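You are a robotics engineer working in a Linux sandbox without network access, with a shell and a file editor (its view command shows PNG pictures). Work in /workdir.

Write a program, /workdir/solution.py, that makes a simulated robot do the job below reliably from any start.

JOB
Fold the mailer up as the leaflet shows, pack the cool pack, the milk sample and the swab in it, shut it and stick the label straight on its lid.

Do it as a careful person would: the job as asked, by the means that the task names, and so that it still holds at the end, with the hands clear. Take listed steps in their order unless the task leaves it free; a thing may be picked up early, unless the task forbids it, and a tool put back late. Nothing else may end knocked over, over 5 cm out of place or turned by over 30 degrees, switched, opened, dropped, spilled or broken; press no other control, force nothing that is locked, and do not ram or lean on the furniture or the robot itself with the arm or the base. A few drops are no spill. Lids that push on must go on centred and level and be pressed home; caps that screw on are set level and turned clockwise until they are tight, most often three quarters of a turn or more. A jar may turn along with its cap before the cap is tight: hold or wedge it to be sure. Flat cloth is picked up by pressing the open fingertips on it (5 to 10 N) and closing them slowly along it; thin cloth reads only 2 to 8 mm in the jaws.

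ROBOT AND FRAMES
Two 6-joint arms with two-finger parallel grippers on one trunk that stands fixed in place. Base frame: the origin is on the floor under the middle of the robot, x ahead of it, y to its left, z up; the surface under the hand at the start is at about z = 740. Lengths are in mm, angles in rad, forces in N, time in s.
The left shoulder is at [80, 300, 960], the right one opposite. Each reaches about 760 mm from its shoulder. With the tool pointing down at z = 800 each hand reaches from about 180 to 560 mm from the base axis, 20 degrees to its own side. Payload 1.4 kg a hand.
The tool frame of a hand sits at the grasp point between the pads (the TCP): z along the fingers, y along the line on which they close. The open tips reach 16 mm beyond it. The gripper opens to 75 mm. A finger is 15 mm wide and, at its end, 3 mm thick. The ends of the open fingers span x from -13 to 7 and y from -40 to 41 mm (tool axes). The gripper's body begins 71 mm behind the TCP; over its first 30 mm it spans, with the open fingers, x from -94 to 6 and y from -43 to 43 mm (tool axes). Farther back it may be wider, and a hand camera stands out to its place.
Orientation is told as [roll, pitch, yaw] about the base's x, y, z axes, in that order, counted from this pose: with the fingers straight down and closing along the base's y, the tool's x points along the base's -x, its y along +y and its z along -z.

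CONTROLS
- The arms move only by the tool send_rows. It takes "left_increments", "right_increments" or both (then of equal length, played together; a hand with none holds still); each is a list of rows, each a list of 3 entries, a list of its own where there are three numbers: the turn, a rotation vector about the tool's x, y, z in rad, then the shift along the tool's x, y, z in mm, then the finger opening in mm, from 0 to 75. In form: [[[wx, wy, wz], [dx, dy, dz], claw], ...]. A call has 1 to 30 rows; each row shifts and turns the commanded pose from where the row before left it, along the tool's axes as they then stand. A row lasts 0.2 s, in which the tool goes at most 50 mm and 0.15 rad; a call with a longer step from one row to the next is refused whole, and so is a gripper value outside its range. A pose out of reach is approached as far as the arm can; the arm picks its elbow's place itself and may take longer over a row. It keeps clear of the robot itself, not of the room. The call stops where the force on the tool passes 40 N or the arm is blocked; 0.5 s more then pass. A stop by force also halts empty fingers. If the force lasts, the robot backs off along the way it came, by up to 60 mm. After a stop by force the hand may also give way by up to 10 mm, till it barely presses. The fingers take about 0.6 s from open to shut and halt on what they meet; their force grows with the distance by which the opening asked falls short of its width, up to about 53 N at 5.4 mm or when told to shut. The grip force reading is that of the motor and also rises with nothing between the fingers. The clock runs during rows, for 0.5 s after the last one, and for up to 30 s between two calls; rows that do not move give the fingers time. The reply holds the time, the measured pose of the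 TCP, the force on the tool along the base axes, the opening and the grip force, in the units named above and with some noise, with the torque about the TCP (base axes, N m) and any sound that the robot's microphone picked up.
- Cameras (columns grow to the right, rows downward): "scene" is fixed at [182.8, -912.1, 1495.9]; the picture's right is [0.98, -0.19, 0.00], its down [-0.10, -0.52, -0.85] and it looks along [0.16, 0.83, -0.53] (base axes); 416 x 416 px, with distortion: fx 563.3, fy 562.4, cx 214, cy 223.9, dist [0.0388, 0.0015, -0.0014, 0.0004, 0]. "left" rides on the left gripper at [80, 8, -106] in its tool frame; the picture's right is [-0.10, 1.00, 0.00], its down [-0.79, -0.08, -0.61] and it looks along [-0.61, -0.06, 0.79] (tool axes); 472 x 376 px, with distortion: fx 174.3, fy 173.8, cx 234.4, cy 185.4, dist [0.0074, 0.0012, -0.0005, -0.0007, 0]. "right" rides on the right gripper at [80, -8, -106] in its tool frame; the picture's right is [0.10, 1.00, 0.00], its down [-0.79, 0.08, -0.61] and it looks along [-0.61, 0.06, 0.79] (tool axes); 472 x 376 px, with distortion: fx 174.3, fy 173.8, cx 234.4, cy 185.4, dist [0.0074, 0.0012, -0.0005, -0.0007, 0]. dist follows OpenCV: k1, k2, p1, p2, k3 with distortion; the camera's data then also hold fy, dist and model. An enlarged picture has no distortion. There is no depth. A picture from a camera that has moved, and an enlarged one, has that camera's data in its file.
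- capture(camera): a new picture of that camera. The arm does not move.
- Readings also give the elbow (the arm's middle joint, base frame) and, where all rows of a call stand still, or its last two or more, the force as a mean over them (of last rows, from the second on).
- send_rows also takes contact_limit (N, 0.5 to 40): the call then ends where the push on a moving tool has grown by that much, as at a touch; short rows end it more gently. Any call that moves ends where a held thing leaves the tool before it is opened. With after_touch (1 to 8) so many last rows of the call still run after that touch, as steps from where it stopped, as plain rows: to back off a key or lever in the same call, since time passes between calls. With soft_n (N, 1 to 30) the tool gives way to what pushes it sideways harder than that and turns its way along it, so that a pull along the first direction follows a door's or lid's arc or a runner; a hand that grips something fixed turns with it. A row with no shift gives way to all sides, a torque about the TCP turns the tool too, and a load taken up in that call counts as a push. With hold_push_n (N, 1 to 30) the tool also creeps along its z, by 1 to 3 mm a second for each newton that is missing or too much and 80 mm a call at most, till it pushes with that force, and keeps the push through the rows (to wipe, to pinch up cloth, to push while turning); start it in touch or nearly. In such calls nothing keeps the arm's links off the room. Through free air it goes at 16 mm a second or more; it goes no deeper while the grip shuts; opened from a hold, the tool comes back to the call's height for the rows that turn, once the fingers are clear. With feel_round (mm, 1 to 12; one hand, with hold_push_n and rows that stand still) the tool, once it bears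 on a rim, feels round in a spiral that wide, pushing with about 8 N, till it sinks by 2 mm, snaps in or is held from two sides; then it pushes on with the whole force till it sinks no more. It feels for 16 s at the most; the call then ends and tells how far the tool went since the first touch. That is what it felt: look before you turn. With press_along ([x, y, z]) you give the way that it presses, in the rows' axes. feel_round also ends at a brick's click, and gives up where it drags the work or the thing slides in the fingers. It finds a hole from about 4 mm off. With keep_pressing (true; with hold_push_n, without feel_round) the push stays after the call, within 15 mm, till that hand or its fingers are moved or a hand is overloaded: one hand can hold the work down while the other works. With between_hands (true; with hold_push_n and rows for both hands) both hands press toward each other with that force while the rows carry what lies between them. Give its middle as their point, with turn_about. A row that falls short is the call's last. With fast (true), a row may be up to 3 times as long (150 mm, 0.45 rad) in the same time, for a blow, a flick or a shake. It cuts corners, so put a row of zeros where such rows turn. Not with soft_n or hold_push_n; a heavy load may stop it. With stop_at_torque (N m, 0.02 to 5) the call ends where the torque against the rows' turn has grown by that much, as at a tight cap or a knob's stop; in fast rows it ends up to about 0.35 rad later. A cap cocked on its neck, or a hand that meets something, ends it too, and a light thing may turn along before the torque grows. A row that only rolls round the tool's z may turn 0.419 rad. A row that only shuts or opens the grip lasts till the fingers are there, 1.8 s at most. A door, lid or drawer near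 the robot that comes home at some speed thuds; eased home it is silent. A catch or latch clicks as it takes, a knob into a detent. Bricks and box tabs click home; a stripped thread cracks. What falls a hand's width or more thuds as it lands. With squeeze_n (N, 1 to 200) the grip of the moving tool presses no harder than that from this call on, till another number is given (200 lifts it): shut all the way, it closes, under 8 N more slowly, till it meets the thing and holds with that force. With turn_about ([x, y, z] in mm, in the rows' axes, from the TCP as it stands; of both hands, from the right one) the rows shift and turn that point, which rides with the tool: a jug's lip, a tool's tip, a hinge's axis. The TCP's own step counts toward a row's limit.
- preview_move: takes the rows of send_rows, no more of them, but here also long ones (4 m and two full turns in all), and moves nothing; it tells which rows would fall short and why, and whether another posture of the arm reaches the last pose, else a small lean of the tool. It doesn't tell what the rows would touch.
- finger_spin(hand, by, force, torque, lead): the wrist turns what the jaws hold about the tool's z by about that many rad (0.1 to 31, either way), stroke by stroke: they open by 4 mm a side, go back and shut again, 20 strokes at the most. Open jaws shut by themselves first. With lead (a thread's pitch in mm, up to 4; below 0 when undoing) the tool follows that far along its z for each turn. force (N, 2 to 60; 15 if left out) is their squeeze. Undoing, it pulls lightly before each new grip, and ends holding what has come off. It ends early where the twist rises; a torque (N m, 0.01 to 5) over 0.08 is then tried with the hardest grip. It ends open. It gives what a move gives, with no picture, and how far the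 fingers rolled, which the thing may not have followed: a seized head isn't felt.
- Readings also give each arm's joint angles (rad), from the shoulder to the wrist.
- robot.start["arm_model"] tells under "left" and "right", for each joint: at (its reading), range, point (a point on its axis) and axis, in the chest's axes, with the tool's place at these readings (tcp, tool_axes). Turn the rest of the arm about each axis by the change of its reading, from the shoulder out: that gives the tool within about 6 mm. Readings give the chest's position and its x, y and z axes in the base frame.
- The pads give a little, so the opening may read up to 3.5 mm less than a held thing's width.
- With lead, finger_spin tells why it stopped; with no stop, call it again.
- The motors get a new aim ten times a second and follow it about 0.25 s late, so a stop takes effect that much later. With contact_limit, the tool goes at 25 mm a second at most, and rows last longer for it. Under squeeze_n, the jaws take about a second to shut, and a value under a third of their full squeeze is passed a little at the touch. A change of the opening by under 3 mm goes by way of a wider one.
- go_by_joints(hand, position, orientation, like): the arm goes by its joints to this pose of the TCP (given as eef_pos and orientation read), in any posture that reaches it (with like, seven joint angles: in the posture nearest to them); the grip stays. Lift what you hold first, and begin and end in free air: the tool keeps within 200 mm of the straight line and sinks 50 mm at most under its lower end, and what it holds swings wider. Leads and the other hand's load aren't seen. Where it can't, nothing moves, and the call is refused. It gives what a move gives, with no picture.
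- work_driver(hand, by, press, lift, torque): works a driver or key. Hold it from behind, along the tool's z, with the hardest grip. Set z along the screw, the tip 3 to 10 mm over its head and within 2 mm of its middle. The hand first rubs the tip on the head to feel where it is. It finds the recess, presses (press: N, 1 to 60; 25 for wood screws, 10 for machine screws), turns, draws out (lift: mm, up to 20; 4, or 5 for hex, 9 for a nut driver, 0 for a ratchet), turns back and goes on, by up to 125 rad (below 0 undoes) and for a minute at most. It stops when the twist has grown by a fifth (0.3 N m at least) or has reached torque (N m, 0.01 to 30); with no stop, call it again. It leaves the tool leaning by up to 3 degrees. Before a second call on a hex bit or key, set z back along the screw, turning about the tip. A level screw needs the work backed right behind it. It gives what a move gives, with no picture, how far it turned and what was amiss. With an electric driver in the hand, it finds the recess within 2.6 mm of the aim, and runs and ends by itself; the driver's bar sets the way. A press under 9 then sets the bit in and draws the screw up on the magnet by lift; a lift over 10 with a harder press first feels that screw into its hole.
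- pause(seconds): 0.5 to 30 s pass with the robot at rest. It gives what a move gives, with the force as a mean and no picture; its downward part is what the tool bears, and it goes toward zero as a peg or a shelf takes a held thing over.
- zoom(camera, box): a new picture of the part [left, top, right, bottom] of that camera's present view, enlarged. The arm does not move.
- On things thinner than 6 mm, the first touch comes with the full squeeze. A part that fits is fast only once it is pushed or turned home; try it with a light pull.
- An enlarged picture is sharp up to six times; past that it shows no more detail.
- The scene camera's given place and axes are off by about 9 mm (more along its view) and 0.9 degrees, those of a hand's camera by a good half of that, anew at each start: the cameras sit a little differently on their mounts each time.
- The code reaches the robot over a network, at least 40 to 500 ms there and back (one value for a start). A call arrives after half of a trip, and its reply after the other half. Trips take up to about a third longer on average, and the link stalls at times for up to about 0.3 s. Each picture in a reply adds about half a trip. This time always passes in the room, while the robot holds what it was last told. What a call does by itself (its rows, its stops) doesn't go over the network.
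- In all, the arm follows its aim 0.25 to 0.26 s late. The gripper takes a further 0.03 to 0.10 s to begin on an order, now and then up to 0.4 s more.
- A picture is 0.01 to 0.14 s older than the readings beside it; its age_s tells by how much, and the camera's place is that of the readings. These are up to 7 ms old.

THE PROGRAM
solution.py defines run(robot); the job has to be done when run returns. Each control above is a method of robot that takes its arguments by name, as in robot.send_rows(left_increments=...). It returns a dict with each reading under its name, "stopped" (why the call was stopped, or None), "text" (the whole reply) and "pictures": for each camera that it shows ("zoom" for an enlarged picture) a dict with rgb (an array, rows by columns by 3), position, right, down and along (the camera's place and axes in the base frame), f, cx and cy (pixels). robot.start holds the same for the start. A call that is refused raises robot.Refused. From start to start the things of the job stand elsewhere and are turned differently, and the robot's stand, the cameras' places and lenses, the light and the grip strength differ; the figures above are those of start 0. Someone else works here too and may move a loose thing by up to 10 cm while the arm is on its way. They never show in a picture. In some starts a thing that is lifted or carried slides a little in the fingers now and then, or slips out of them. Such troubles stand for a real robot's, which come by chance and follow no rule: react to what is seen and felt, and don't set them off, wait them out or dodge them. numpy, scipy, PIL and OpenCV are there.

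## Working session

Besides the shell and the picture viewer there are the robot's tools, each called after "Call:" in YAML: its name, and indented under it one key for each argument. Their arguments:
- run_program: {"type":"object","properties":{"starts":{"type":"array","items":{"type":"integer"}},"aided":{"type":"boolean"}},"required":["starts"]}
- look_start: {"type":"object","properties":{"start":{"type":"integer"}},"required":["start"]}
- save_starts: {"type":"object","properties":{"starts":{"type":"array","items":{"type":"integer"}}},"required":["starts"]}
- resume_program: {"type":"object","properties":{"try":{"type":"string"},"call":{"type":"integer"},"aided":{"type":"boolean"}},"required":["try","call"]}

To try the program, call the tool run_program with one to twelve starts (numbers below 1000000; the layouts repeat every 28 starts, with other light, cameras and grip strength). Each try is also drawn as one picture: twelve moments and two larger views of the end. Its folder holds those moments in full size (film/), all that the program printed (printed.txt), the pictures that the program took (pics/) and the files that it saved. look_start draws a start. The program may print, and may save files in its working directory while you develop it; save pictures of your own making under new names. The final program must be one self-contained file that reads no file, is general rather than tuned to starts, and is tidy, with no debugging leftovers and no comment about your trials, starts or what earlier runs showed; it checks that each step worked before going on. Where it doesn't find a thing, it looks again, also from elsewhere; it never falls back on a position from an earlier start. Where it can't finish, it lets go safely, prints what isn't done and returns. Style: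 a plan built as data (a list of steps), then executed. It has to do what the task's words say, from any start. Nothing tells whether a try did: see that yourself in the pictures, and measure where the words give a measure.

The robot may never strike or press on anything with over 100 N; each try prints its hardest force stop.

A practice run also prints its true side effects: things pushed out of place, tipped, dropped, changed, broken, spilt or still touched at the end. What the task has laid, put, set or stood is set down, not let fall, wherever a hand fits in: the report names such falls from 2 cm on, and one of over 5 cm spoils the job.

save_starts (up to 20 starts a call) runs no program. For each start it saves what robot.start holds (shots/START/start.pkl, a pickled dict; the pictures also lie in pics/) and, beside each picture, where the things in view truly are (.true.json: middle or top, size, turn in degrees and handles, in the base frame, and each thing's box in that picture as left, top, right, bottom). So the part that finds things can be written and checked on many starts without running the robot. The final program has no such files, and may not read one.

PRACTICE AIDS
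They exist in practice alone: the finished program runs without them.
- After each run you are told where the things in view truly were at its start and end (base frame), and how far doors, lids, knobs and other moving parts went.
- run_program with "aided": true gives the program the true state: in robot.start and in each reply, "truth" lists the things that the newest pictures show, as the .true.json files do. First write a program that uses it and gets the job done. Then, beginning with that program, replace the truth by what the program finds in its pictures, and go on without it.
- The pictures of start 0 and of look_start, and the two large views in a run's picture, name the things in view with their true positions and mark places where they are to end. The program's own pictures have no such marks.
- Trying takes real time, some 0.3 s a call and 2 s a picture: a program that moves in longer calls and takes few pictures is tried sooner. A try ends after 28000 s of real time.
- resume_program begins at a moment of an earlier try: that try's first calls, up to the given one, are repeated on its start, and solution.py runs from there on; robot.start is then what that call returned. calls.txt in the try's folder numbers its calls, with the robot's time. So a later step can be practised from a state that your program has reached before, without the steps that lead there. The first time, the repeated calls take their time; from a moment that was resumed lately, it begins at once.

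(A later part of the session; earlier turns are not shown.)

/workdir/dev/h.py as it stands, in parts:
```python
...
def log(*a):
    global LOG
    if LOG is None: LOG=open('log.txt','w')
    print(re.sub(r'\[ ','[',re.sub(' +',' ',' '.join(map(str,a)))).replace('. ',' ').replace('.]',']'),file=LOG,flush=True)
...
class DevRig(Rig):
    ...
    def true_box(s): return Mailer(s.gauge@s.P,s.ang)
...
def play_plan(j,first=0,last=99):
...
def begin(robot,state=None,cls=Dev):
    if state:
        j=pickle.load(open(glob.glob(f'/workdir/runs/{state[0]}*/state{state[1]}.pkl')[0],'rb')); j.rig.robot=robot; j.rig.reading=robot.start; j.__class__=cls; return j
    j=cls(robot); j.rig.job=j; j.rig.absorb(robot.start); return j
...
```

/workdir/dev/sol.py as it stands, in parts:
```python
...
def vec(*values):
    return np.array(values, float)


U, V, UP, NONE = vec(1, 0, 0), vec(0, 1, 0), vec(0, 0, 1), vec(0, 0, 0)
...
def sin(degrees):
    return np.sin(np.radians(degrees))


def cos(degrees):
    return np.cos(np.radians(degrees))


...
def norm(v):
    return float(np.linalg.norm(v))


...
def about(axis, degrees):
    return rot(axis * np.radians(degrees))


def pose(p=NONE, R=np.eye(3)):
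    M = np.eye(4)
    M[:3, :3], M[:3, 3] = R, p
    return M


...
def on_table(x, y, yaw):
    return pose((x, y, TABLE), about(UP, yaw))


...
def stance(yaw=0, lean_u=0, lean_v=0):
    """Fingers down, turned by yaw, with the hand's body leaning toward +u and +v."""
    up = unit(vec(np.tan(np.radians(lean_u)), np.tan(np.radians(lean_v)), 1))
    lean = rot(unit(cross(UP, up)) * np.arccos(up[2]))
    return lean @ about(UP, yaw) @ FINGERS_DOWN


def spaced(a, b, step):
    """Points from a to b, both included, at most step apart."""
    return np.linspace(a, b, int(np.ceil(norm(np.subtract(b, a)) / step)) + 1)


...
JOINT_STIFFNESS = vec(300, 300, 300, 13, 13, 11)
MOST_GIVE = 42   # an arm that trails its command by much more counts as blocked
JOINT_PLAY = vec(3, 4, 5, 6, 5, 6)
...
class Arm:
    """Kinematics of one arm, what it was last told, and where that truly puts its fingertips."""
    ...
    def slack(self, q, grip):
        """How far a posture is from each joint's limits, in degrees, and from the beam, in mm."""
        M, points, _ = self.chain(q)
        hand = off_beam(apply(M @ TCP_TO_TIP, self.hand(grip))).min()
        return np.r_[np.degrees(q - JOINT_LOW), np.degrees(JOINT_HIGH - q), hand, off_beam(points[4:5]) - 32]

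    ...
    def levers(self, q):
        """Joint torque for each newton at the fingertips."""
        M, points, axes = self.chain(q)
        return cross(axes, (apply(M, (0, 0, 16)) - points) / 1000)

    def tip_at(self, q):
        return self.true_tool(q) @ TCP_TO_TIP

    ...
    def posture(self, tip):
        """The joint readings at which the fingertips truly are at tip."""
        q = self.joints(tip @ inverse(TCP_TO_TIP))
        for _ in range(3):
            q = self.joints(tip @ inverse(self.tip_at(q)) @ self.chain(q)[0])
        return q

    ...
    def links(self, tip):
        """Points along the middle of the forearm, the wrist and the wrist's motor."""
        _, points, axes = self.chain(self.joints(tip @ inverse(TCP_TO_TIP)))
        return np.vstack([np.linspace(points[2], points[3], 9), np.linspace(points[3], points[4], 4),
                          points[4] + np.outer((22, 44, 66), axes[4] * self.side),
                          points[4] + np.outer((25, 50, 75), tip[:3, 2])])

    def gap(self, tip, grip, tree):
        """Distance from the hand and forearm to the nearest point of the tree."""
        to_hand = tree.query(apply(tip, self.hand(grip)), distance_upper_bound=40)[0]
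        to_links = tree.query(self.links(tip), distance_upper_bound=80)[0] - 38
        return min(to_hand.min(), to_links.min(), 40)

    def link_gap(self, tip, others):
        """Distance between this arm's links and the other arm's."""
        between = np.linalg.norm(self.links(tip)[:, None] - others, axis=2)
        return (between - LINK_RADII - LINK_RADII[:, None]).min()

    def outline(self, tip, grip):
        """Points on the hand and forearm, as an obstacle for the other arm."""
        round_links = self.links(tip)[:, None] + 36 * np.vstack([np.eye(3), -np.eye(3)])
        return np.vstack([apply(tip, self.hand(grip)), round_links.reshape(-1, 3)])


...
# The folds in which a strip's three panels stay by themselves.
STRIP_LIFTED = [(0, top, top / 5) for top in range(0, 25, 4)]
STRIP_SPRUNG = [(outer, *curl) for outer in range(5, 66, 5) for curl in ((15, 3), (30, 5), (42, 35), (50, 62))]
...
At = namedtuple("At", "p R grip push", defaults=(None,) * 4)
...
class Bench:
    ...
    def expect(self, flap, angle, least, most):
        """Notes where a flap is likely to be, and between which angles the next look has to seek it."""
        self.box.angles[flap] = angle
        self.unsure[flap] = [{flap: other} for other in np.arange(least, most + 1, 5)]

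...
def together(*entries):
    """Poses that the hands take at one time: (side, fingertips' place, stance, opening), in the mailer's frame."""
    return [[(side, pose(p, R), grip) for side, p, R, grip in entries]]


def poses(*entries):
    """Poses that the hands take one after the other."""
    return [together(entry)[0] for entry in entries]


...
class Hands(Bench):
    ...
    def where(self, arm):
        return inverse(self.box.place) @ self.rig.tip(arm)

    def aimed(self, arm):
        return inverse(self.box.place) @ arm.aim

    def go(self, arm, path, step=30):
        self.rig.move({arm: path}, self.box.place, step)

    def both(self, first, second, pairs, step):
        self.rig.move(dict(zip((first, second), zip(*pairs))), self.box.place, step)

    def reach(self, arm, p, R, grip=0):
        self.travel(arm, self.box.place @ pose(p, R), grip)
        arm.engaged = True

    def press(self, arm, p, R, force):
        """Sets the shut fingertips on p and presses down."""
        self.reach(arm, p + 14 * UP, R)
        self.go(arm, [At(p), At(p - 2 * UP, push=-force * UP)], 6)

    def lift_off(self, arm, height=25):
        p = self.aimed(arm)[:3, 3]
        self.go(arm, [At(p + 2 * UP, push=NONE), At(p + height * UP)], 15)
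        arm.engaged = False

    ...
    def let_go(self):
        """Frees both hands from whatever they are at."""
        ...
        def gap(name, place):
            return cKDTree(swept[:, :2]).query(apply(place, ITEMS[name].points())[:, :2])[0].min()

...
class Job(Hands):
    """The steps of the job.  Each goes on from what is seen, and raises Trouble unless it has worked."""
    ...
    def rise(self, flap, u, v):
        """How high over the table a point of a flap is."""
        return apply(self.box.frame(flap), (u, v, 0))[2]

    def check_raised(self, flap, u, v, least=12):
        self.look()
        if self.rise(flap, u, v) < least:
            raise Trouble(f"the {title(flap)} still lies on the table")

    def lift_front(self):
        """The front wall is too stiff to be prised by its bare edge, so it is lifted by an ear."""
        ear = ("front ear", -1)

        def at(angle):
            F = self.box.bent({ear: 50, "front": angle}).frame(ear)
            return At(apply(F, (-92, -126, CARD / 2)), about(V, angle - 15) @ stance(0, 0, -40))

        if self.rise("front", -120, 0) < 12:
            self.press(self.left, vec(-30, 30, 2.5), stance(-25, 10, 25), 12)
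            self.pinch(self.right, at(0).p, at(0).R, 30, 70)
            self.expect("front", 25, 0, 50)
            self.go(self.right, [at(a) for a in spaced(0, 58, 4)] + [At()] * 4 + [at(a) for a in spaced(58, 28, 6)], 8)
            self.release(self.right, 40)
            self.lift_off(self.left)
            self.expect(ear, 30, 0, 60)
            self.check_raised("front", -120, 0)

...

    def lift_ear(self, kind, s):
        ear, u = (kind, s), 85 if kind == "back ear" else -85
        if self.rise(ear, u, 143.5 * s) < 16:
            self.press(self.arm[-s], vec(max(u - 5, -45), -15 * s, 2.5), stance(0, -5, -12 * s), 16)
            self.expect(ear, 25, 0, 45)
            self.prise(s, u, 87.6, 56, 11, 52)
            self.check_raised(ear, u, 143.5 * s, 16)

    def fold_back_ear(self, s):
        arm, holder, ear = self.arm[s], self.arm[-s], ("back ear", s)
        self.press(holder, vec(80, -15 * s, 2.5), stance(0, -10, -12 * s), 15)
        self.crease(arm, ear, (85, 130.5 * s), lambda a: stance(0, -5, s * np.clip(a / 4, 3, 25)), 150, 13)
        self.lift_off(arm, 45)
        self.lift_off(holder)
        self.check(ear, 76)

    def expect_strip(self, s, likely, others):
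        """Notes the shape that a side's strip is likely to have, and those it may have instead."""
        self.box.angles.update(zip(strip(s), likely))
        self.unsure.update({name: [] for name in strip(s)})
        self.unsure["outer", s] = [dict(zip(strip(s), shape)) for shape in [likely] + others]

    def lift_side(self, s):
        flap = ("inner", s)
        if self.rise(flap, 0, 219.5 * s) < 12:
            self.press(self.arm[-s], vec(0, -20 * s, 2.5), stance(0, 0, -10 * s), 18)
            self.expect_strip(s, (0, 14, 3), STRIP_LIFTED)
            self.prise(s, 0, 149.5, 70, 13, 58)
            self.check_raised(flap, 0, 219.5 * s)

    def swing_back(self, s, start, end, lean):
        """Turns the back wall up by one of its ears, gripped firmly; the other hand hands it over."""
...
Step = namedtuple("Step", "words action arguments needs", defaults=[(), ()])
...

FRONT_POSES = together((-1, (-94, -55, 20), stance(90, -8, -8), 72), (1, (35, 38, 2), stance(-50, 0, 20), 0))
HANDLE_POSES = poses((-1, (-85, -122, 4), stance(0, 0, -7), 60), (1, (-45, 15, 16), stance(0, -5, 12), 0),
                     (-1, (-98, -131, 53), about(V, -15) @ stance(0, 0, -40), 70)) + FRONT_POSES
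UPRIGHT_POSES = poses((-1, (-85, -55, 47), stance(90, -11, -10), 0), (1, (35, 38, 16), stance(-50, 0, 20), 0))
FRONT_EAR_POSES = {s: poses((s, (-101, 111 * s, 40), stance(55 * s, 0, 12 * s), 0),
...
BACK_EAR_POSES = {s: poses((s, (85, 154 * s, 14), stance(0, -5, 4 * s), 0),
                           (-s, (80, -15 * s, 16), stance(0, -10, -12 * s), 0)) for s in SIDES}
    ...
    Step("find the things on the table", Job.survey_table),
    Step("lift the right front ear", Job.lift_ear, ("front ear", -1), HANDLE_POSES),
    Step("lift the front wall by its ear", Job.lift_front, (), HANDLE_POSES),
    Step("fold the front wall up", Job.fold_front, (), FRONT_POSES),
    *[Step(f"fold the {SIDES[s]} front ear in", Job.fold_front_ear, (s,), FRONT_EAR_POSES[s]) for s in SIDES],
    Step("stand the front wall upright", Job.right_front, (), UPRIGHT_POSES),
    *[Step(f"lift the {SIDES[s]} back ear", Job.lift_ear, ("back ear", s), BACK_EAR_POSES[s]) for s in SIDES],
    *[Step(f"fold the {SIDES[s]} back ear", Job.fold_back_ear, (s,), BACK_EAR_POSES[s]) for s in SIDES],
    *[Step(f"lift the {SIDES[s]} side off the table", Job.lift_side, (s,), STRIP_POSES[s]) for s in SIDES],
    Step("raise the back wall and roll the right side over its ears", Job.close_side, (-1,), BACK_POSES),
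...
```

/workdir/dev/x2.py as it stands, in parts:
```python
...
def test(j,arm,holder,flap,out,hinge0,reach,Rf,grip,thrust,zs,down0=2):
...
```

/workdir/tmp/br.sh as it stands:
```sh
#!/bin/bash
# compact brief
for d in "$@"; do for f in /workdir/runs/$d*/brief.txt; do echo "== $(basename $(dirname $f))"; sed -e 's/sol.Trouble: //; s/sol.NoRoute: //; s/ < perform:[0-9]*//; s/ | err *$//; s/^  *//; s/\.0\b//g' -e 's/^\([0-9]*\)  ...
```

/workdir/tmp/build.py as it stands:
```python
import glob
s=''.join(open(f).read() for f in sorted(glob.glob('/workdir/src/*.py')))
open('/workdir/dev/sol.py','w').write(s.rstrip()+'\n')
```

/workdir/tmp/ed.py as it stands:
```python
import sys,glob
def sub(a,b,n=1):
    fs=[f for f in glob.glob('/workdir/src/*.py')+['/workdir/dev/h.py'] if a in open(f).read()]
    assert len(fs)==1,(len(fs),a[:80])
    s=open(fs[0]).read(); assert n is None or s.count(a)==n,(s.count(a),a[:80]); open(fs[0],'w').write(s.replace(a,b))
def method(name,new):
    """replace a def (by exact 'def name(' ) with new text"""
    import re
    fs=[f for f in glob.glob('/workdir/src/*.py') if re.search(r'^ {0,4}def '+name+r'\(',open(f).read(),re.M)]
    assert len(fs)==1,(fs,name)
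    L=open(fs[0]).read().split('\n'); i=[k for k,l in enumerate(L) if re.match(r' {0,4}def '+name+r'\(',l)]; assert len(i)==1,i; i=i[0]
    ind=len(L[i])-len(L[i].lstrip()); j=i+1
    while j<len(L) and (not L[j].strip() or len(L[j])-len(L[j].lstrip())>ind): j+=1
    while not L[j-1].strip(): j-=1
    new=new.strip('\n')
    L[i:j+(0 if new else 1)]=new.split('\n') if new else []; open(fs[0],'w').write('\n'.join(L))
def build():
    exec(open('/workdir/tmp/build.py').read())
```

```bash
cd /workdir; cut -c1-150 runs/065_start7/log.txt
```

```text
145 press l[-47 18 -1]e[-2 3 -1]d24 | 
148 prise r[-83 -116 2]e[2 -2 -2]g60.5 | 
149 prise r[-84 -107 3]e[1 1 -1]d29g61.0 l[-48 15 0]e[-3 0 -0] | 
150 prise r[-84 -91 45]e[1 -1 -3]d13g60.1 l[-48 16 -1]e[-3 1 -1]d14 | rfe=50
151 prise r[-84 -124 46]e[1 -1 -1]g60.2 l[-48 18 -1]e[-3 3 -1]d25 | rfe=22
156 press l[-31 32 -0]e[-1 2 -1]d20 | 
159 pinch r[-91 -113 30]e[1 -0 -0]g3.1 | rfe=51
160 lift_front r[-71 -116 40]e[4 -4 -3]g1.9 | M(1,3,5) front=19 rfe=49
161 release r[-68 -138 81]e[-1 0 -2]g39.9 | M(1,3,5) rfe=26
165 press l[33 40 -0]e[-2 2 -1]d26 | 
166 fold_front l[28 41 -1]e[-7 3 -2]d32 | 
169 crease r[-38 -57 24]e[-32 -1 -4]d42g26.9 | M(2,-1,1) front=95
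170 settle r[-38 -57 17]e[-36 -2 -4]d46g27.0 | M(2,-1,1) 
171 settle r[-37 -57 11]e[-39 -2 -4]d49g27.0 | M(2,-0,1) 
173 crease r[-60 -55 48]e[-1 0 -0]g39.3 | M(7,-3,5) front=60
174 lift_off r[-59 -54 92]e[0 1 -2]g39.3 | M(7,-3,5) front=55
T the front stands at only 55 degrees
180 press r[80 -17 0]e[-0 -2 -0]d20 | 
183 prise l[84 118 3]e[-1 4 -1]g59.4 | 
184 prise l[84 107 5]e[-1 -2 1]d38g60.5 r[78 -12 1]e[-2 3 0]d15 | 
185 prise l[84 89 47]e[-1 -1 -0]d16g59.8 r[79 -14 0]e[-1 1 -0]d16 | lbe=52
186 prise l[85 122 48]e[-0 -1 0]g59.3 r[79 -15 0]e[-1 0 -0]d21 | lbe=24
193 press l[77 17 -1]e[-3 2 -1]d27 | 
196 prise r[85 -118 3]e[0 -5 -1]g59.9 | 
197 prise r[85 -106 4]e[-0 3 1]d31g60.4 l[76 14 0]e[-4 -1 -0]d13 | 
198 prise r[85 -95 41]e[-0 -5 -7]d18g60.0 l[77 16 -0]e[-3 1 -1]d18 | rbe=42
199 prise r[85 -124 45]e[0 -1 -2]g59.6 l[77 17 -1]e[-3 2 -2]d27 | rbe=18
206 press r[1 -22 -1]e[1 -2 -1]d19 | 
209 prise l[3 188 4]e[3 -2 0]g59.5 | 
210 prise l[3 184 5]e[3 -0 1]d38g60.7 r[-1 -17 0]e[-1 3 -0]d18 | 
211 prise l[6 141 64]e[6 -14 1]g59.6 r[-0 -20 -0]e[-0 0 -1]d17 | 
212 prise l[-0 199 65]e[-0 1 2]g59.6 r[0 -21 -1]e[0 -1 -1]d20 | 
213 prise l[3 188 4]e[3 -2 0]g59.7 | 
214 prise l[2 184 4]e[2 -0 1]d38g60.5 r[-0 -17 -0]e[-0 3 -1]d17 | 
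215 prise l[8 144 63]e[8 -11 -0]g59.6 r[0 -20 -1]e[0 0 -1]d16 | li=16
216 prise l[-0 201 63]e[-0 2 0]g59.6 r[0 -20 -1]e[0 -0 -1]d20 | 
217 prise l[1 197 3]e[1 7 -1]g59.7 | 
218 prise l[2 182 5]e[2 -2 1]d37g60.8 r[-1 -17 -0]e[-1 3 -1]d17 | 
219 prise l[6 148 61]e[6 -7 -2]g59.6 r[0 -20 -1]e[0 0 -1]d16 | li=52 lt=16 lo=2
220 prise l[-0 201 62]e[-0 2 -1]g59.5 r[0 -20 -1]e[0 -0 -1]d20 | li=24 lt=3 lo=0
227 press l[0 26 -1]e[0 6 -2]d23 | 
230 prise r[1 -196 2]e[1 -6 -2]g59.9 | 
231 prise r[-0 -182 3]e[-0 2 -0]d37g60.7 l[-1 22 -1]e[-1 2 -1]d20 | 
232 prise r[1 -156 56]e[1 -1 -7]d12g60.1 l[-1 24 -1]e[-1 4 -2]d17 | rt=15 ri=45
233 prise r[1 -199 61]e[1 -1 -2]g59.6 l[-0 25 -2]e[-0 5 -2]d23 | rt=0 ri=20
```

```bash
cd /workdir; cat > tmp/a.py <<'EOF'
import sys; sys.path.insert(0,'/workdir/dev')
from sol import *
arms={1:Arm('left'),-1:Arm('right')}
def dev(a,tip,F):
    q=a.posture(tip); L=a.levers(q); give=L@F/JOINT_STIFFNESS; d=1000*norm(give@L)
    return d,a.tip_at(q+give*min(1,46/d)),min(a.slack(q,0).min(),a.slack(q+give*min(1,46/d),0).min())
for P in [(345,10,0),(375,0,0),(392,-43,7),(420,10,0),(450,60,15)]:
  print(P); place=on_table(*P); u=place[:3,0]
  for s in (-1,1):
    a,b=arms[s],arms[-s]; tip=place@pose((-122,22*s,10),stance(-90*s,-6,8*s)); d,cmd,sl=dev(a,tip,u*13); row=['%d d%.0f sl%.0f |'%(s,d,sl)]
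    for yaw,lu,lv in ((25,10,33),(25,18,20),(0,18,20),(50,18,20),(0,10,15),(-30,18,20)):
        t=place@pose((40,0,2),stance(yaw*s,lu,-lv*s)); d2,c2,s2=dev(b,t,-8*u-17*UP)
        row.append('d%.0f s%.0f g%.0f l%.0f;'%(d2,s2,a.gap(cmd,0,cKDTree(b.outline(c2,0))),min(a.link_gap(cmd,b.links(c2)),a.link_gap(tip,b.links(t)))))
    print(' ',*row)
EOF
python tmp/a.py
```

```text
(345, 10, 0)
  -1 d49 sl5 | d47 s50 g33 l84; d29 s27 g25 l68; d32 s28 g25 l75; d28 s27 g40 l63; d36 s34 g6 l74; d38 s31 g35 l85;
  1 d50 sl5 | d48 s50 g33 l83; d30 s25 g25 l65; d33 s26 g25 l74; d29 s25 g40 l59; d37 s32 g7 l71; d40 s29 g35 l84;
(375, 0, 0)
  -1 d53 sl35 | d47 s44 g32 l70; d29 s12 g25 l40; d33 s17 g24 l51; d29 s15 g40 l35; d37 s26 g7 l53; d39 s22 g35 l64;
  1 d53 sl35 | d47 s44 g32 l70; d29 s12 g25 l40; d33 s17 g24 l51; d29 s15 g40 l35; d37 s26 g7 l53; d39 s22 g35 l64;
(392, -43, 7)
  -1 d64 sl46 | d53 s43 g33 l78; d31 s-28 g18 l60; d36 s-5 g23 l70; d30 s-28 g40 l49; d40 s16 g6 l60; d43 s18 g32 l81;
  1 d48 sl49 | d42 s32 g34 l48; d26 s-9 g-7 l-9; d29 s-4 g4 l1; d25 s4 g9 l-3; d34 s20 g7 l28; d36 s11 g32 l24;
(420, 10, 0)
  -1 d56 sl63 | d47 s29 g32 l47; d21 s-84 g11 l35; d26 s-75 g5 l45; d21 s-77 g18 l29; d36 s-8 g8 l16; d37 s-31 g23 l40;
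  1 d58 sl61 | d48 s24 g32 l49; d22 s-84 g12 l35; d26 s-84 g17 l45; d21 s-84 g12 l26; d34 s-35 g-1 l28; d36 s-54 g3 l53;
(450, 60, 15)
  -1 d68 sl58 | d50 s43 g34 l70; d29 s-19 g21 l45; d34 s-1 g23 l56; d29 s-13 g31 l34; d38 s20 g5 l49; d41 s18 g32 l69;
  1 d51 sl64 | d35 s-84 g5 l-4; d19 s-84 g-1 l-24; d23 s-84 g8 l-12; d18 s-84 g-12 l-33; d26 s-84 g-2 l-24; d29 s-84 g8 l-0;
```

```bash
cd /workdir; cat > solution.py <<'EOF'
import sys; sys.path.insert(0,'/workdir/dev')
from x2 import *
import sol
@guarded
def run(robot):
    j=begin(robot,('059_start7',142),Watch); j.rig.verbose=0
    j.press(j.left, vec(15, 5, 2.5), stance(-25, 10, 33), 15)
    j.reach(j.right,vec(-95,-40,18),stance(90,-4,0),60)
    zs=[2,6,10,12,14,16,18,20,23,26,29]
    for lu,lv,k,g,f in [(-4,0,0,60,8),(-4,0,1,60,8),(-3,-5,1,60,8),(-6,0,0,0,8),(0,0,1,0,8),(-9,0,1,0,8),(-4,0,0,60,9.6),(-6,0,0,0,9.6)]:
        sol.MOST_GIVE=50
        log(lu,lv,k,g,f,test(j,j.right,j.left,'front',-U,vec(-59,-40,0),61,lambda a:stance(90,lu+k*a,lv),g,f,zs))
        if j.rig.ang['front']>1: break
EOF
```

```text
(no output)
```

Call:
resume_program:
  try: "059_start7"
  call: 142
  aided: true

```text
start 7: the program ran to its end; ended at 242 s after 18 calls; force stops 0; side effects: ms box is still touched; picture: runs/066_start7/film.png
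truly, at the start (base frame, mm): mailer middle [392.0, -43.0, 741.0], turned -83.0 degrees; cool pack middle [525.0, 230.0, 750.0], turned 53.0 degrees; mailer inside top [396.0, -42.0, 743.0], turned -83.0 degrees; milk sample middle [261.0, 276.0, 757.0], turned -55.0 degrees; swab middle [453.0, 373.0, 748.0], turned -63.0 degrees; label middle [358.0, -398.0, 815.0], turned -78.0 degrees; mailer left inner wall middle [369.0, 145.0, 741.0], turned to 0.0 degrees (shut 90.0, open 0.0); mailer left wall top middle [373.0, 112.0, 741.0], turned to 0.0 degrees (shut 90.0, open 0.0); mailer front wall middle [303.0, -53.0, 741.0], turned to 0.0 degrees (shut 90.0, open 0.0); mailer left outer wall middle [377.0, 78.0, 741.0], turned to -0.0 degrees (shut 90.0, open 0.0); mailer right front ear middle [318.0, -166.0, 741.0], turned to -0.0 degrees (shut 90.0, open 0.0); mailer left front ear middle [291.0, 60.0, 741.0], turned to -0.0 degrees (shut 90.0, open 0.0); mailer left back ear middle [466.0, 81.0, 741.0], turned to 0.0 degrees (shut 90.0, open 0.0); mailer right outer wall middle [406.0, -163.0, 741.0], turned to -0.0 degrees (shut 90.0, open 0.0); mailer right wall top middle [411.0, -197.0, 741.0], turned to 0.0 degrees (shut 90.0, open 0.0); mailer right inner wall middle [415.0, -230.0, 741.0], turned to 0.0 degrees (shut 90.0, open 0.0)
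truly, at the end (base frame, mm): mailer middle [392.0, -43.0, 741.0], turned -83.0 degrees; cool pack middle [525.0, 230.0, 750.0], turned 53.0 degrees; mailer inside top [396.0, -42.0, 743.0], turned -83.0 degrees; milk sample middle [261.0, 276.0, 757.0], turned -55.0 degrees; swab middle [453.0, 373.0, 748.0], turned -63.0 degrees; label middle [358.0, -398.0, 815.0], turned -78.0 degrees; mailer front wall middle [304.0, -54.0, 743.0], turned to 2.8 degrees (shut 90.0, open 0.0); mailer back wall middle [481.0, -32.0, 741.0], turned to 0.0 degrees (shut 90.0, open 0.0); mailer right front ear middle [319.0, -166.0, 743.0], turned to 0.0 degrees (shut 90.0, open 0.0); mailer left outer wall middle [377.0, 78.0, 741.0], turned to 0.0 degrees (shut 90.0, open 0.0); mailer left back ear middle [466.0, 81.0, 742.0], turned to 0.0 degrees (shut 90.0, open 0.0); mailer right outer wall middle [407.0, -163.0, 741.0], turned to 0.0 degrees (shut 90.0, open 0.0); mailer left wall top middle [373.0, 112.0, 742.0], turned to -0.0 degrees (shut 90.0, open 0.0); mailer right back ear middle [494.0, -145.0, 742.0], turned to 0.0 degrees (shut 90.0, open 0.0); mailer left front ear middle [291.0, 59.0, 743.0], turned to 0.0 degrees (shut 90.0, open 0.0); mailer right wall top middle [411.0, -197.0, 742.0], turned to -0.0 degrees (shut 90.0, open 0.0)
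truly, parts that move: mailer left inner wall turns from 90 (shut) to 0 (open) degrees: 0 at the start, 0 to 0 on the way, 0 at the end; mailer left wall top turns from 90 (shut) to 0 (open) degrees: 0 at the start, 0 to 0 on the way, -0 at the end; mailer front wall turns from 90 (shut) to 0 (open) degrees: 0 at the start, 0 to 17.7 on the way, 2.8 at the end; mailer left outer wall turns from 90 (shut) to 0 (open) degrees: -0 at the start, -0 to -0 on the way, 0 at the end; mailer right front ear turns from 90 (shut) to 0 (open) degrees: -0 at the start, -0 to -0 on the way, 0 at the end; mailer left front ear turns from 90 (shut) to 0 (open) degrees: -0 at the start, -0 to -0 on the way, 0 at the end; mailer left back ear turns from 90 (shut) to 0 (open) degrees: 0 at the start, 0 to 0 on the way, 0 at the end; mailer right outer wall turns from 90 (shut) to 0 (open) degrees: -0 at the start, -0 to -0 on the way, 0 at the end
```

```bash
cd /workdir; cut -c1-300 runs/066_start7/log.txt
```

```text
-4 0 0 60 8 r56.2 z-0.8: 2°(-0.3,-0.5) 5°(-0.4,-0.6) 9°(-0.0,-0.2) 11°(-0.3,-0.2) 12°(-0.0,-0.4) 14°(-0.1,-0.2) 16°(-0.0,0.1) 18°(-0.0,-0.0) 3°(-28.2,18.8) rest3
```

```bash
cd /workdir/tmp; cat > e.py <<'EOF'
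from ed import *
method('prise','''
    def prise(self, arm, out, hinge, reach, stance_at, thrust, peak):
        """Lifts an edge off the table: the outer finger's pad thrusts flat against it and rises with it.

        A lift that slips still leaves the edge a little higher, for a deeper bite at the next.
        """
        holder = self.arm[-arm.side]
        weight = holder.push @ self.box.place[:3, :3]

        def at(angle, lean, down=0):
            R, force = stance_at(lean - 0.8 * min(angle, 20)), np.interp(angle, [27, 50], [thrust, 4.5])
            push = -out * force - UP * max(force * (sin(angle) - 0.2), down)
            pad = hinge + reach * (out * cos(angle) + UP * sin(angle)) - 0.45 * force * out
            return At(pad - R[:, 1] * np.sign(R[:, 1] @ out) * 30, R, 60, push), At(push=weight + 0.6 * force * out)

        for lean in (4, 4, 6, 3, 5):
            edge = at(0, lean)[0]
            edge = edge._replace(p=edge.p + 0.45 * thrust * out)
            if not arm.engaged:
                self.reach(arm, edge.p + 7 * out + 14 * UP, edge.R, 60)
            self.go(arm, [At(edge.p + 7 * out + UP, edge.R), At(edge.p + 5 * out, push=-6 * UP),
                          At(edge.p, push=-2 * out - 4.5 * UP)], 5)
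            self.both(arm, holder, [at(0, lean, down) for down in (4.5, 3, 2, 2)], 8)
            self.both(arm, holder, [at(a, lean) for a in (0, 0.7, 1.5, *spaced(3, peak, 3), peak, peak, peak)], 8)
            held, p = (self.where(arm) - self.aimed(arm))[:3, 3] @ out > -8, self.aimed(arm)[:3, 3]
            self.both(arm, holder, [(At(p + 8 * out, push=NONE), At(push=weight)),
                                    (At(vec(*(edge.p + 9 * out)[:2], p[2]), edge.R), At())], 8)
            if held:
                break
        self.lift_off(arm, 20)
        self.lift_off(holder)
''')
method('lift_front','''
    def lift_front(self):
        if self.rise("front", -120, 0) < 12:
            self.press(self.left, vec(20, 5, 2.5), stance(-25, 10, 30), 17)
            self.expect("front", 18, 0, 45)
            self.prise(self.right, -U, vec(-59, -40, 0), 61, lambda lean: stance(90, -lean, -3), 11, 46)
            self.check_raised("front", -120, 0)
''')
method('lift_ear','''
    def lift_back_ear(self, s):
        ear = ("back ear", s)
        if self.rise(ear, 85, 143.5 * s) < 12:
            self.press(self.arm[-s], vec(80, -25 * s, 2.5), stance(0, -10, -18 * s), 15)
            self.expect(ear, 22, 0, 45)
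            self.prise(self.arm[s], V * s, vec(85, 87.6 * s, 0), 56, lambda lean: stance(0, 0, lean * s), 10, 50)
            self.check_raised(ear, 85, 143.5 * s)
''')
sub('''    def check_raised(self, flap, u, v, least=12):
        self.look()
        if self.rise(flap, u, v) < least:''','''    def check_raised(self, flap, u, v):
        self.look()
        if self.rise(flap, u, v) < 12:''')
method('lift_side','''
    def lift_side(self, s):
        flap = ("inner", s)
        if self.rise(flap, 0, 219.5 * s) < 12:
            self.press(self.arm[-s], vec(0, -20 * s, 2.5), stance(0, 0, -10 * s), 16)
            self.expect_strip(s, (0, 14, 3), STRIP_LIFTED)
            self.prise(self.arm[s], V * s, vec(0, 149.5 * s, 0), 70, lambda lean: stance(0, 0, lean * s), 10.5, 55)
            self.check_raised(flap, 0, 219.5 * s)
''')
sub('''    *[Step(f"lift the {SIDES[s]} back ear", Job.lift_ear, ("back ear", s), BACK_EAR_POSES[s]) for s in SIDES],
    *[Step(f"fold the {SIDES[s]} back ear", Job.fold_back_ear, (s,), BACK_EAR_POSES[s]) for s in SIDES],
''','''    *[Step(f"{verb} the {SIDES[s]} back ear", action, (s,), BACK_EAR_POSES[s])
      for s in SIDES for verb, action in (("lift", Job.lift_back_ear), ("fold", Job.fold_back_ear))],
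''')
sub('''    Step("lift the right front ear", Job.lift_ear, ("front ear", -1), HANDLE_POSES),
    Step("lift the front wall by its ear", Job.lift_front, (), HANDLE_POSES),
''','''    Step("lift the front wall off the table", Job.lift_front, (), FRONT_POSES),
''')
sub('''FRONT_POSES = together((-1, (-94, -55, 20), stance(90, -8, -8), 72), (1, (35, 38, 2), stance(-50, 0, 20), 0))
HANDLE_POSES = poses((-1, (-85, -122, 4), stance(0, 0, -7), 60), (1, (-45, 15, 16), stance(0, -5, 12), 0),
                     (-1, (-98, -131, 53), about(V, -15) @ stance(0, 0, -40), 70)) + FRONT_POSES
''','''FRONT_POSES = together((-1, (-99, -40, 44), stance(90, -4, -3), 72), (1, (20, 5, 2), stance(-25, 10, 30), 0))
''')
sub('MOST_GIVE = 42','MOST_GIVE = 45')
sub('STRIP_LIFTED = [(0, top, top / 5) for top in range(0, 25, 4)]','STRIP_LIFTED = [(0, top, inner) for top in range(0, 25, 4) for inner in (2, 12, 22) if top + inner < 36]')
build()
EOF
python e.py; cd ..; cat > solution.py <<'EOF'
import sys; sys.path.insert(0,'/workdir/dev')
from h import *
class T(Watch):
    def look(s,*a,**k):
        s.box=s.rig.true_box(); s.unsure={}
@guarded
def run(robot):
    j=begin(robot,('059_start7',142),T)
    for f,a in ((j.lift_front,()),(j.fold_front,()),(j.lift_back_ear,(1,)),(j.lift_back_ear,(-1,)),(j.lift_side,(1,)),(j.lift_side,(-1,))):
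        try: f(*a)
        except Trouble as e: log('T',e); j.let_go()
EOF
```

```text
(no output)
```

Call:
resume_program:
  try: "059_start7"
  call: 142
  aided: true

```text
start 7: the program ran to its end; ended at 470 s after 97 calls; force stops 0; side effects: none; picture: runs/067_start7/film.png
truly, at the start (base frame, mm): mailer middle [392.0, -43.0, 741.0], turned -83.0 degrees; cool pack middle [525.0, 230.0, 750.0], turned 53.0 degrees; mailer inside top [396.0, -42.0, 743.0], turned -83.0 degrees; milk sample middle [261.0, 276.0, 757.0], turned -55.0 degrees; swab middle [453.0, 373.0, 748.0], turned -63.0 degrees; label middle [358.0, -398.0, 815.0], turned -78.0 degrees; mailer left inner wall middle [369.0, 145.0, 741.0], turned to 0.0 degrees (shut 90.0, open 0.0); mailer left wall top middle [373.0, 112.0, 741.0], turned to 0.0 degrees (shut 90.0, open 0.0); mailer front wall middle [303.0, -53.0, 741.0], turned to 0.0 degrees (shut 90.0, open 0.0); mailer left outer wall middle [377.0, 78.0, 741.0], turned to -0.0 degrees (shut 90.0, open 0.0); mailer right front ear middle [318.0, -166.0, 741.0], turned to -0.0 degrees (shut 90.0, open 0.0); mailer left front ear middle [291.0, 60.0, 741.0], turned to -0.0 degrees (shut 90.0, open 0.0); mailer left back ear middle [466.0, 81.0, 741.0], turned to 0.0 degrees (shut 90.0, open 0.0); mailer right outer wall middle [406.0, -163.0, 741.0], turned to -0.0 degrees (shut 90.0, open 0.0); mailer right wall top middle [411.0, -197.0, 741.0], turned to 0.0 degrees (shut 90.0, open 0.0); mailer right inner wall middle [415.0, -230.0, 741.0], turned to 0.0 degrees (shut 90.0, open 0.0)
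truly, at the end (base frame, mm): mailer middle [391.0, -44.0, 741.0], turned -83.0 degrees; cool pack middle [525.0, 230.0, 750.0], turned 53.0 degrees; mailer inside top [395.0, -43.0, 743.0], turned -83.0 degrees; swab middle [453.0, 373.0, 748.0], turned -63.0 degrees; label middle [358.0, -398.0, 815.0], turned -78.0 degrees; mailer right inner wall middle [414.0, -229.0, 754.0], turned to 20.3 degrees (shut 90.0, open 0.0); mailer right wall top middle [410.0, -198.0, 742.0], turned to 2.6 degrees (shut 90.0, open 0.0); mailer back wall middle [480.0, -33.0, 742.0], turned to 0.0 degrees (shut 90.0, open 0.0); mailer front wall middle [303.0, -55.0, 743.0], turned to 3.6 degrees (shut 90.0, open 0.0); mailer left outer wall middle [376.0, 76.0, 746.0], turned to 8.0 degrees (shut 90.0, open 0.0); mailer right outer wall middle [406.0, -164.0, 742.0], turned to 0.1 degrees (shut 90.0, open 0.0); mailer left back ear middle [465.0, 78.0, 752.0], turned to 22.6 degrees (shut 90.0, open 0.0); mailer left front ear middle [290.0, 58.0, 743.0], turned to -0.0 degrees (shut 90.0, open 0.0); mailer left wall top middle [372.0, 110.0, 751.0], turned to 1.0 degrees (shut 90.0, open 0.0); mailer right back ear middle [493.0, -144.0, 751.0], turned to 20.8 degrees (shut 90.0, open 0.0); mailer right front ear middle [318.0, -167.0, 743.0], turned to -0.0 degrees (shut 90.0, open 0.0)
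truly, parts that move: mailer left inner wall turns from 90 (shut) to 0 (open) degrees: 0 at the start, 0 to 53.8 on the way, 28.8 at the end; mailer left wall top turns from 90 (shut) to 0 (open) degrees: 0 at the start, -1.8 to 13.1 on the way, 1 at the end; mailer front wall turns from 90 (shut) to 0 (open) degrees: 0 at the start, 0 to 3.6 on the way, 3.6 at the end; mailer left outer wall turns from 90 (shut) to 0 (open) degrees: -0 at the start, -0 to 22.2 on the way, 8 at the end; mailer right front ear turns from 90 (shut) to 0 (open) degrees: -0 at the start, -0 to -0 on the way, -0 at the end; mailer left front ear turns from 90 (shut) to 0 (open) degrees: -0 at the start, -0 to -0 on the way, -0 at the end; mailer left back ear turns from 90 (shut) to 0 (open) degrees: 0 at the start, 0 to 50.9 on the way, 22.6 at the end; mailer right outer wall turns from 90 (shut) to 0 (open) degrees: -0 at the start, -0 to 3.5 on the way, 0.1 at the end
```

```bash
cd /workdir; cut -c1-150 runs/067_start7/log.txt
```

```text
145 press l[19 6 -1]e[-1 1 -2]d33 | 
148 prise r[-89 -39 0]e[1 2 -2]g60.1 | 
149 prise r[-85 -37 1]e[0 3 -1]d42g60.8 l[14 8 -2]e[-6 3 -2]d37 | 
 !! ['stopped in row 16 (left hand): the arm was blocked (hand on something outside); the commanded pose is now the measured one']
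150 prise r[-85 -38 17]e[0 0 0]g60.2 l[19 0 3]e[0 0 0] | M(0,-2,0) front=3
T a move ended early (stopped in row 16 (left hand): the arm was blocked (hand on something outside); the commanded pose is now the measured one)
151 release l[23 29 51]e[-4 3 -4] | 
152 release r[-75 -40 75]e[2 1 -1]g75.0 | 
159 press l[34 40 -0]e[-1 2 -1]d25 | 
160 fold_front l[30 42 -2]e[-5 4 -2]d32 | 
163 crease r[7 -58 27]e[12 -3 -0]g26.0 | 
165 crease r[-58 -54 48]e[0 1 0]g39.0 | 
T the front stands at only 4 degrees
172 press r[79 -26 1]e[-1 -1 0]d24 | 
175 prise l[85 117 2]e[-0 3 -0]g60.0 | 
176 prise l[84 107 3]e[-1 -2 1]d36g60.7 r[77 -23 1]e[-3 2 1]d13 | 
177 prise l[86 89 37]e[1 -3 0]d17g60.3 r[78 -24 1]e[-2 1 0]d19 | lbe=51
178 prise l[86 122 39]e[1 -1 2]g60.1 r[78 -25 1]e[-2 -0 0]d25 | lbe=23
185 press l[78 26 -1]e[-2 1 -1]d32 | 
188 prise r[85 -117 1]e[0 -4 -1]g60.6 | 
189 prise r[85 -106 3]e[-0 3 1]d28g61.1 l[77 23 0]e[-3 -2 -0]d14 | 
190 prise r[84 -91 35]e[-1 1 -2]d16g60.8 l[78 25 -0]e[-2 -0 -1]d24 | rbe=48
191 prise r[85 -122 37]e[0 0 -0]g60.4 l[77 26 -1]e[-3 1 -1]d32 | rbe=21
198 press r[0 -20 0]e[0 -0 -0]d18 | 
201 prise l[1 189 2]e[1 -0 -1]g59.9 | 
202 prise l[1 184 3]e[1 -1 1]d36g60.7 r[-1 -17 0]e[-1 3 -0]d15 | 
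203 prise l[9 137 48]e[9 -21 -3]g59.5 r[-1 -19 -0]e[-1 1 -1]d14 | li=9
204 prise l[1 198 51]e[1 -1 -0]g59.5 r[-0 -20 -0]e[-0 0 -1]d18 | 
205 prise l[1 189 1]e[1 -1 -1]g59.8 | li=8
206 prise l[2 183 2]e[2 -2 -0]d35g60.5 r[-1 -17 0]e[-1 3 -0]d15 | 
207 prise l[2 149 50]e[2 -9 -2]g59.8 r[-1 -18 -0]e[-1 2 -1]d15 | li=54 lt=13 lo=4
208 prise l[0 198 51]e[0 -0 -0]g59.6 r[-0 -20 -0]e[-0 0 -1]d18 | li=25 lt=0 lo=0
209 prise l[2 190 3]e[2 0 -0]g59.6 | li=22
210 prise l[3 180 4]e[3 -5 1]d31g60.5 r[-1 -17 0]e[-1 3 -0]d15 | 
211 prise l[8 140 49]e[8 -18 -3]g59.6 r[-1 -18 -0]e[-1 2 -1]d14 | li=50 lt=10 lo=18
212 prise l[1 199 53]e[1 0 1]g59.7 r[-0 -19 -0]e[-0 1 -1]d18 | li=27 lt=1 lo=4
213 prise l[2 186 1]e[2 -4 -0]g59.6 | li=21 lt=-2 lo=1
214 prise l[3 180 3]e[3 -4 1]d33g60.7 r[-1 -17 0]e[-1 3 -0]d15 | li=23
215 prise l[8 140 46]e[8 -19 -4]g59.5 r[-1 -19 -0]e[-1 1 -1]d14 | li=50 lt=9 lo=21
216 prise l[-0 199 50]e[-0 0 -0]g59.6 r[0 -21 -0]e[0 -1 -1]d17 | li=29 lt=1 lo=6
217 prise l[3 187 2]e[3 -3 -0]g59.6 | li=22 lt=-1 lo=3
218 prise l[11 152 7]e[11 -33 5]g59.7 r[-1 -17 0]e[-1 3 -0]d15 | li=39 lt=4 lo=8
219 prise l[8 140 48]e[8 -18 -3]g59.3 r[-1 -19 -0]e[-1 1 -1]d14 | li=48 lt=8 lo=22
220 prise l[-0 198 52]e[-0 -1 0]g59.3 r[-0 -20 -0]e[-0 0 -1]d18 | li=29 lt=1 lo=8
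227 press l[-0 22 -1]e[-0 2 -1]d21 | 
230 prise r[1 -193 1]e[1 -4 -1]g59.8 | 
231 prise r[0 -182 2]e[0 2 -1]d28g60.6 l[-1 19 -0]e[-1 -1 -1]d15 | 
232 prise r[4 -143 46]e[4 16 -5]g59.5 l[-1 21 -1]e[-1 1 -1]d15 | ri=8
233 prise r[-1 -199 51]e[-1 -0 -0]g59.5 l[-1 22 -1]e[-1 2 -2]d21 | 
234 prise r[0 -192 1]e[0 -3 -1]g59.9 | ri=6
235 prise r[0 -182 2]e[0 3 -0]d27g60.3 l[-1 19 -0]e[-1 -1 -1]d15 | 
236 prise r[0 -154 47]e[0 5 -4]g59.9 l[-1 21 -1]e[-1 1 -1]d14 | ro=4 rt=16 ri=46
237 prise r[-2 -199 50]e[-2 -0 -1]g59.6 l[-1 22 -1]e[-1 2 -2]d21 | ro=0 rt=3 ri=20
```

```bash
cd /workdir/tmp; cat > e.py <<'EOF'
from ed import *
method('prise','''
    def prise(self, arm, out, hinge, reach, stance_at):
        """Lifts an edge off the table: the outer finger's pad thrusts flat against it and rises with it.

        A lift that slips still leaves the edge a little higher, for a deeper bite at the next.
        """
        holder = self.arm[-arm.side]
        weight = holder.push @ self.box.place[:3, :3]

        def at(angle, down=0):
            force = np.interp(angle, [27, 50], [10, 4.5])
            p = centre + reach * (out * cos(angle) + UP * sin(angle)) - 0.45 * force * out
            push = -out * force - UP * max(force * (sin(angle) - 0.2), down)
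            return At(p, push=push), At(push=weight + 0.6 * force * out)

        for R in map(stance_at, (4, 4, 6, 3, 5)):
            centre = hinge - R[:, 1] * np.sign(R[:, 1] @ out) * 30
            edge = centre + reach * out
            if not arm.engaged:
                self.reach(arm, edge + 7 * out + 14 * UP, R, 60)
            self.go(arm, [At(edge + 7 * out + UP, R), At(edge + 5 * out, push=-6 * UP),
                          At(edge, push=-2 * out - 4.5 * UP)], 5)
            self.both(arm, holder, [at(0, down) for down in (4.5, 3, 2, 2)], 8)
            self.both(arm, holder, [at(angle) for angle in (0, 0.7, 1.5, *spaced(3, 30, 2.5), 30)], 8)
            if held := (self.where(arm) - self.aimed(arm))[:3, 3] @ out > -15:
                self.both(arm, holder, [at(angle) for angle in (*spaced(33, 52, 3), 52, 52, 52)], 8)
            p = self.aimed(arm)[:3, 3]
            self.both(arm, holder, [(At(p + 8 * out, push=NONE), At(push=weight)),
                                    (At(vec(*(edge + 9 * out)[:2], p[2])), At())], 8)
            if held:
                break
        self.lift_off(arm, 15)
        self.lift_off(holder)
''')
sub('''vec(20, 5, 2.5), stance(-25, 10, 30), 17)''','''vec(25, 5, 2.5), stance(-25, 10, 30), 16)''')
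sub('''vec(-59, -40, 0), 61, lambda lean: stance(90, -lean, -3), 11, 46)''','''vec(-59, -50, 0), 61, lambda lean: stance(90, -lean, -3))''')
sub('''stance(0, 0, lean * s), 10, 50)''','''stance(0, 0, lean * s))''')
sub('''vec(0, 149.5 * s, 0), 70, lambda lean: stance(0, 0, lean * s), 10.5, 55)''','''vec(0, 154.5 * s, 0), 65, lambda lean: stance(0, 0, lean * s))''')
sub('''(-1, (-99, -40, 44), stance(90, -4, -3), 72), (1, (20, 5, 2)''','''(-1, (-99, -50, 44), stance(90, -4, -3), 72), (1, (25, 5, 2)''')
sub('''vec(80, -25 * s, 2.5), stance(0, -10, -18 * s), 15)''','''vec(80, -15 * s, 2.5), stance(0, -10, -12 * s), 15)''')
sub('''self.expect_strip(s, (0, 14, 3), STRIP_LIFTED)''','''self.expect_strip(s, (0, 4, 18), STRIP_LIFTED)''')
build()
EOF
python e.py; cd ..; cat > solution.py <<'EOF'
import sys; sys.path.insert(0,'/workdir/dev')
from h import *
@guarded
def run(robot):
    j=begin(robot,('059_start7',142),Watch)
    play_plan(j,2,15)
EOF
```

```text
(no output)
```

Call:
resume_program:
  try: "059_start7"
  call: 142
  aided: true

```text
start 7: the program ran to its end; ended at 1089 s after 375 calls; force stops 0; side effects: none; picture: runs/068_start7/film.png
truly, at the start (base frame, mm): mailer middle [392.0, -43.0, 741.0], turned -83.0 degrees; cool pack middle [525.0, 230.0, 750.0], turned 53.0 degrees; mailer inside top [396.0, -42.0, 743.0], turned -83.0 degrees; milk sample middle [261.0, 276.0, 757.0], turned -55.0 degrees; swab middle [453.0, 373.0, 748.0], turned -63.0 degrees; label middle [358.0, -398.0, 815.0], turned -78.0 degrees; mailer left inner wall middle [369.0, 145.0, 741.0], turned to 0.0 degrees (shut 90.0, open 0.0); mailer left wall top middle [373.0, 112.0, 741.0], turned to 0.0 degrees (shut 90.0, open 0.0); mailer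 front wall middle [303.0, -53.0, 741.0], turned to 0.0 degrees (shut 90.0, open 0.0); mailer left outer wall middle [377.0, 78.0, 741.0], turned to -0.0 degrees (shut 90.0, open 0.0); mailer right front ear middle [318.0, -166.0, 741.0], turned to -0.0 degrees (shut 90.0, open 0.0); mailer left front ear middle [291.0, 60.0, 741.0], turned to -0.0 degrees (shut 90.0, open 0.0); mailer left back ear middle [466.0, 81.0, 741.0], turned to 0.0 degrees (shut 90.0, open 0.0); mailer right outer wall middle [406.0, -163.0, 741.0], turned to -0.0 degrees (shut 90.0, open 0.0); mailer right wall top middle [411.0, -197.0, 741.0], turned to 0.0 degrees (shut 90.0, open 0.0); mailer right inner wall middle [415.0, -230.0, 741.0], turned to 0.0 degrees (shut 90.0, open 0.0)
truly, at the end (base frame, mm): mailer middle [370.0, 12.0, 741.0], turned -93.0 degrees; cool pack middle [525.0, 230.0, 750.0], turned 53.0 degrees; mailer inside top [374.0, 12.0, 743.0], turned -93.0 degrees; milk sample middle [261.0, 276.0, 757.0], turned -55.0 degrees; swab middle [453.0, 373.0, 748.0], turned -63.0 degrees; label middle [358.0, -398.0, 815.0], turned -78.0 degrees; label feeder middle [395.0, -390.0, 777.0], turned -78.0 degrees; mailer left inner wall middle [378.0, 153.0, 786.0], turned to 74.1 degrees (shut 90.0, open 0.0); mailer left lid wing middle [446.0, 110.0, 860.0], turned to -0.0 degrees (shut 90.0, open 0.0); mailer left wall top middle [378.0, 165.0, 757.0], turned to 31.4 degrees (shut 90.0, open 0.0); mailer right lid wing middle [435.0, -94.0, 860.0], turned to 0.1 degrees (shut 90.0, open 0.0); mailer left front ear middle [341.0, 104.0, 772.0], turned to 83.6 degrees (shut 90.0, open 0.0); mailer left outer wall middle [377.0, 133.0, 748.0], turned to 12.0 degrees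 (shut 90.0, open 0.0); mailer right wall top middle [365.0, -75.0, 802.0], turned to 92.0 degrees (shut 90.0, open 0.0); mailer left back ear middle [410.0, 99.0, 773.0], turned to 87.2 degrees (shut 90.0, open 0.0); mailer right outer wall middle [365.0, -79.0, 772.0], turned to 89.5 degrees (shut 90.0, open 0.0)
truly, parts that move: mailer left inner wall turns from 90 (shut) to 0 (open) degrees: 0 at the start, 0 to 130.4 on the way, 74.1 at the end; mailer left wall top turns from 90 (shut) to 0 (open) degrees: 0 at the start, 0 to 58.7 on the way, 31.4 at the end; mailer front wall turns from 90 (shut) to 0 (open) degrees: 0 at the start, 0 to 150.1 on the way, 88.2 at the end; mailer left outer wall turns from 90 (shut) to 0 (open) degrees: -0 at the start, -0 to 90.4 on the way, 12 at the end; mailer right front ear turns from 90 (shut) to 0 (open) degrees: -0 at the start, -40.9 to 153.9 on the way, 89.5 at the end; mailer left front ear turns from 90 (shut) to 0 (open) degrees: -0 at the start, -40.9 to 147.5 on the way, 83.6 at the end; mailer left back ear turns from 90 (shut) to 0 (open) degrees: 0 at the start, 0 to 148.1 on the way, 87.2 at the end; mailer right outer wall turns from 90 (shut) to 0 (open) degrees: -0 at the start, -0 to 90.4 on the way, 89.5 at the end
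```

```bash
cd /workdir; tmp/br.sh 068; grep -n "prise\|##.*@" runs/068_start7/log.txt | cut -c1-130 | awk 'NR<14'
```

```text
== 068_start7

#2@142 164 look  (0.5,-0.7,0.2) drift1 front=26; 
#3@164 182 look  (0.3,-0.6,0.4) drift1 front=89 lfe=-20 rfe=-20; 
#4@182 198 look  (0.9,-0.1,0.3) drift1 lfe=87 front=78; 
#5@198 214 look  (0.8,0.1,0.3) drift1 rfe=91 front=73; 
#6@214 230 look  (0.5,-0.3,0.1) drift1 front=89; 
#7@230 248 look  (0.7,0.1,0) drift1 lbe=25 | err front-5 ; 
#8@248 264 look  (0.3,-0.1,0) drift1 lbe=87 | err front-5 ; 
#9@264 282 look  (0.8,-0.6,0.1) drift0 rbe=22 | err front-5 ; 
#10@282 298 look  (0.7,-0.5,0.1) drift1 rbe=90 | err front-5 ; 
#11@298 316 look  (0.8,-0.3,0.1) drift1 lo=0 lt=3 li=16 | err front-5 lt+11 li-11 FIX; 
#12@316 334 look  (0.3,-1.3,0) drift0 ro=0 rt=6 ri=9 | err front-5 ; 
#13@334 348 look  (0.6,2.2,0.3) drift6 back=91 | err front-5 ; 372 look  (0.3,-0.5,-0.5) drift1 ro=90 rt=93 ri=87 | err tuck+5 ri+9 ; 
#14@372 405 look  (-0.5,-0.2,0) drift1 lo=52 lt=33 li=74 | err tuck+6 lbe-12 li-68 FIX; TROUBLE 405 the left outer stands at only 52 degrees @ check:1648 < close_side:1823; 411 look  (-0.8,-0.5,-0) drift0 ; 443 look  (-0.5,0.9,0.2) drift2 lo=17 lt=33 li=76 | err lo-8 lt+24 li-25 FIX; TROUBLE 443 the left outer stands at only 17 degrees @ check:1648 < close_side:1823; 449 look  (-0.4,1.3,0.2) drift0 ; 478 look  (-0.1,1.2,-0.1) drift0 lo=12 lt=32 li=74; TROUBLE 478 the left outer stands at only 12 degrees @ check:1648 < close_side:1823; 484 look  (-0.3,1.5,-0.1) drift1 ; 513 look  (-0.1,1.7,-0.2) drift2 lo=12 lt=31 li=74 | err lt+11 li-12 FIX; TROUBLE 513 the left outer stands at only 12 degrees @ check:1648 < close_side:1823; GAVE UP; END cpu26 floor=0 front=88 back=85 lid=-0 tuck=-0 lfe=84 lbe=87 lw=-0 lo=12 lt=31 li=74 rfe=90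 rbe=90 rw=0 ro=90 rt=92 ri=87 cool(142.8,225.7,56.2) milk(-123.4,257.1,-51.8) swab(63,364.5,-59.8) labe(1; 
2:## 2 lift the front wall off the table @ 142
4:148 prise r[-88 -48 1]e[2 2 -1]g60.1 | 
5:149 prise r[-85 -47 1]e[1 3 -1]d41g60.9 l[20 6 -1]e[-5 1 -2]d37 | 
6:150 prise r[-40 -37 38]e[38 13 5]g60.0 l[20 7 -2]e[-5 2 -2]d36 | front=6
7:151 prise r[-99 -51 31]e[0 -1 -1]g60.0 l[24 5 -1]e[-1 0 -1]d32 | 
8:152 prise r[-89 -49 0]e[1 1 -2]g60.1 | 
9:153 prise r[-83 -48 1]e[3 2 -1]d40g60.6 l[20 6 -2]e[-5 1 -2]d37 | 
10:154 prise r[-74 -48 30]e[3 2 -2]d39g60.6 l[21 6 -1]e[-4 1 -2]d37 | front=34
11:155 prise r[-59 -48 48]e[5 2 -2]d17g60.3 l[22 6 -1]e[-3 1 -2]d33 | front=57
12:156 prise r[-99 -50 49]e[0 -0 -1]g59.9 l[24 6 -1]e[-1 1 -2]d32 | front=26
15:## 3 fold the front wall up @ 164
23:## 4 fold the left front ear in @ 182
29:## 5 fold the right front ear in @ 198
```

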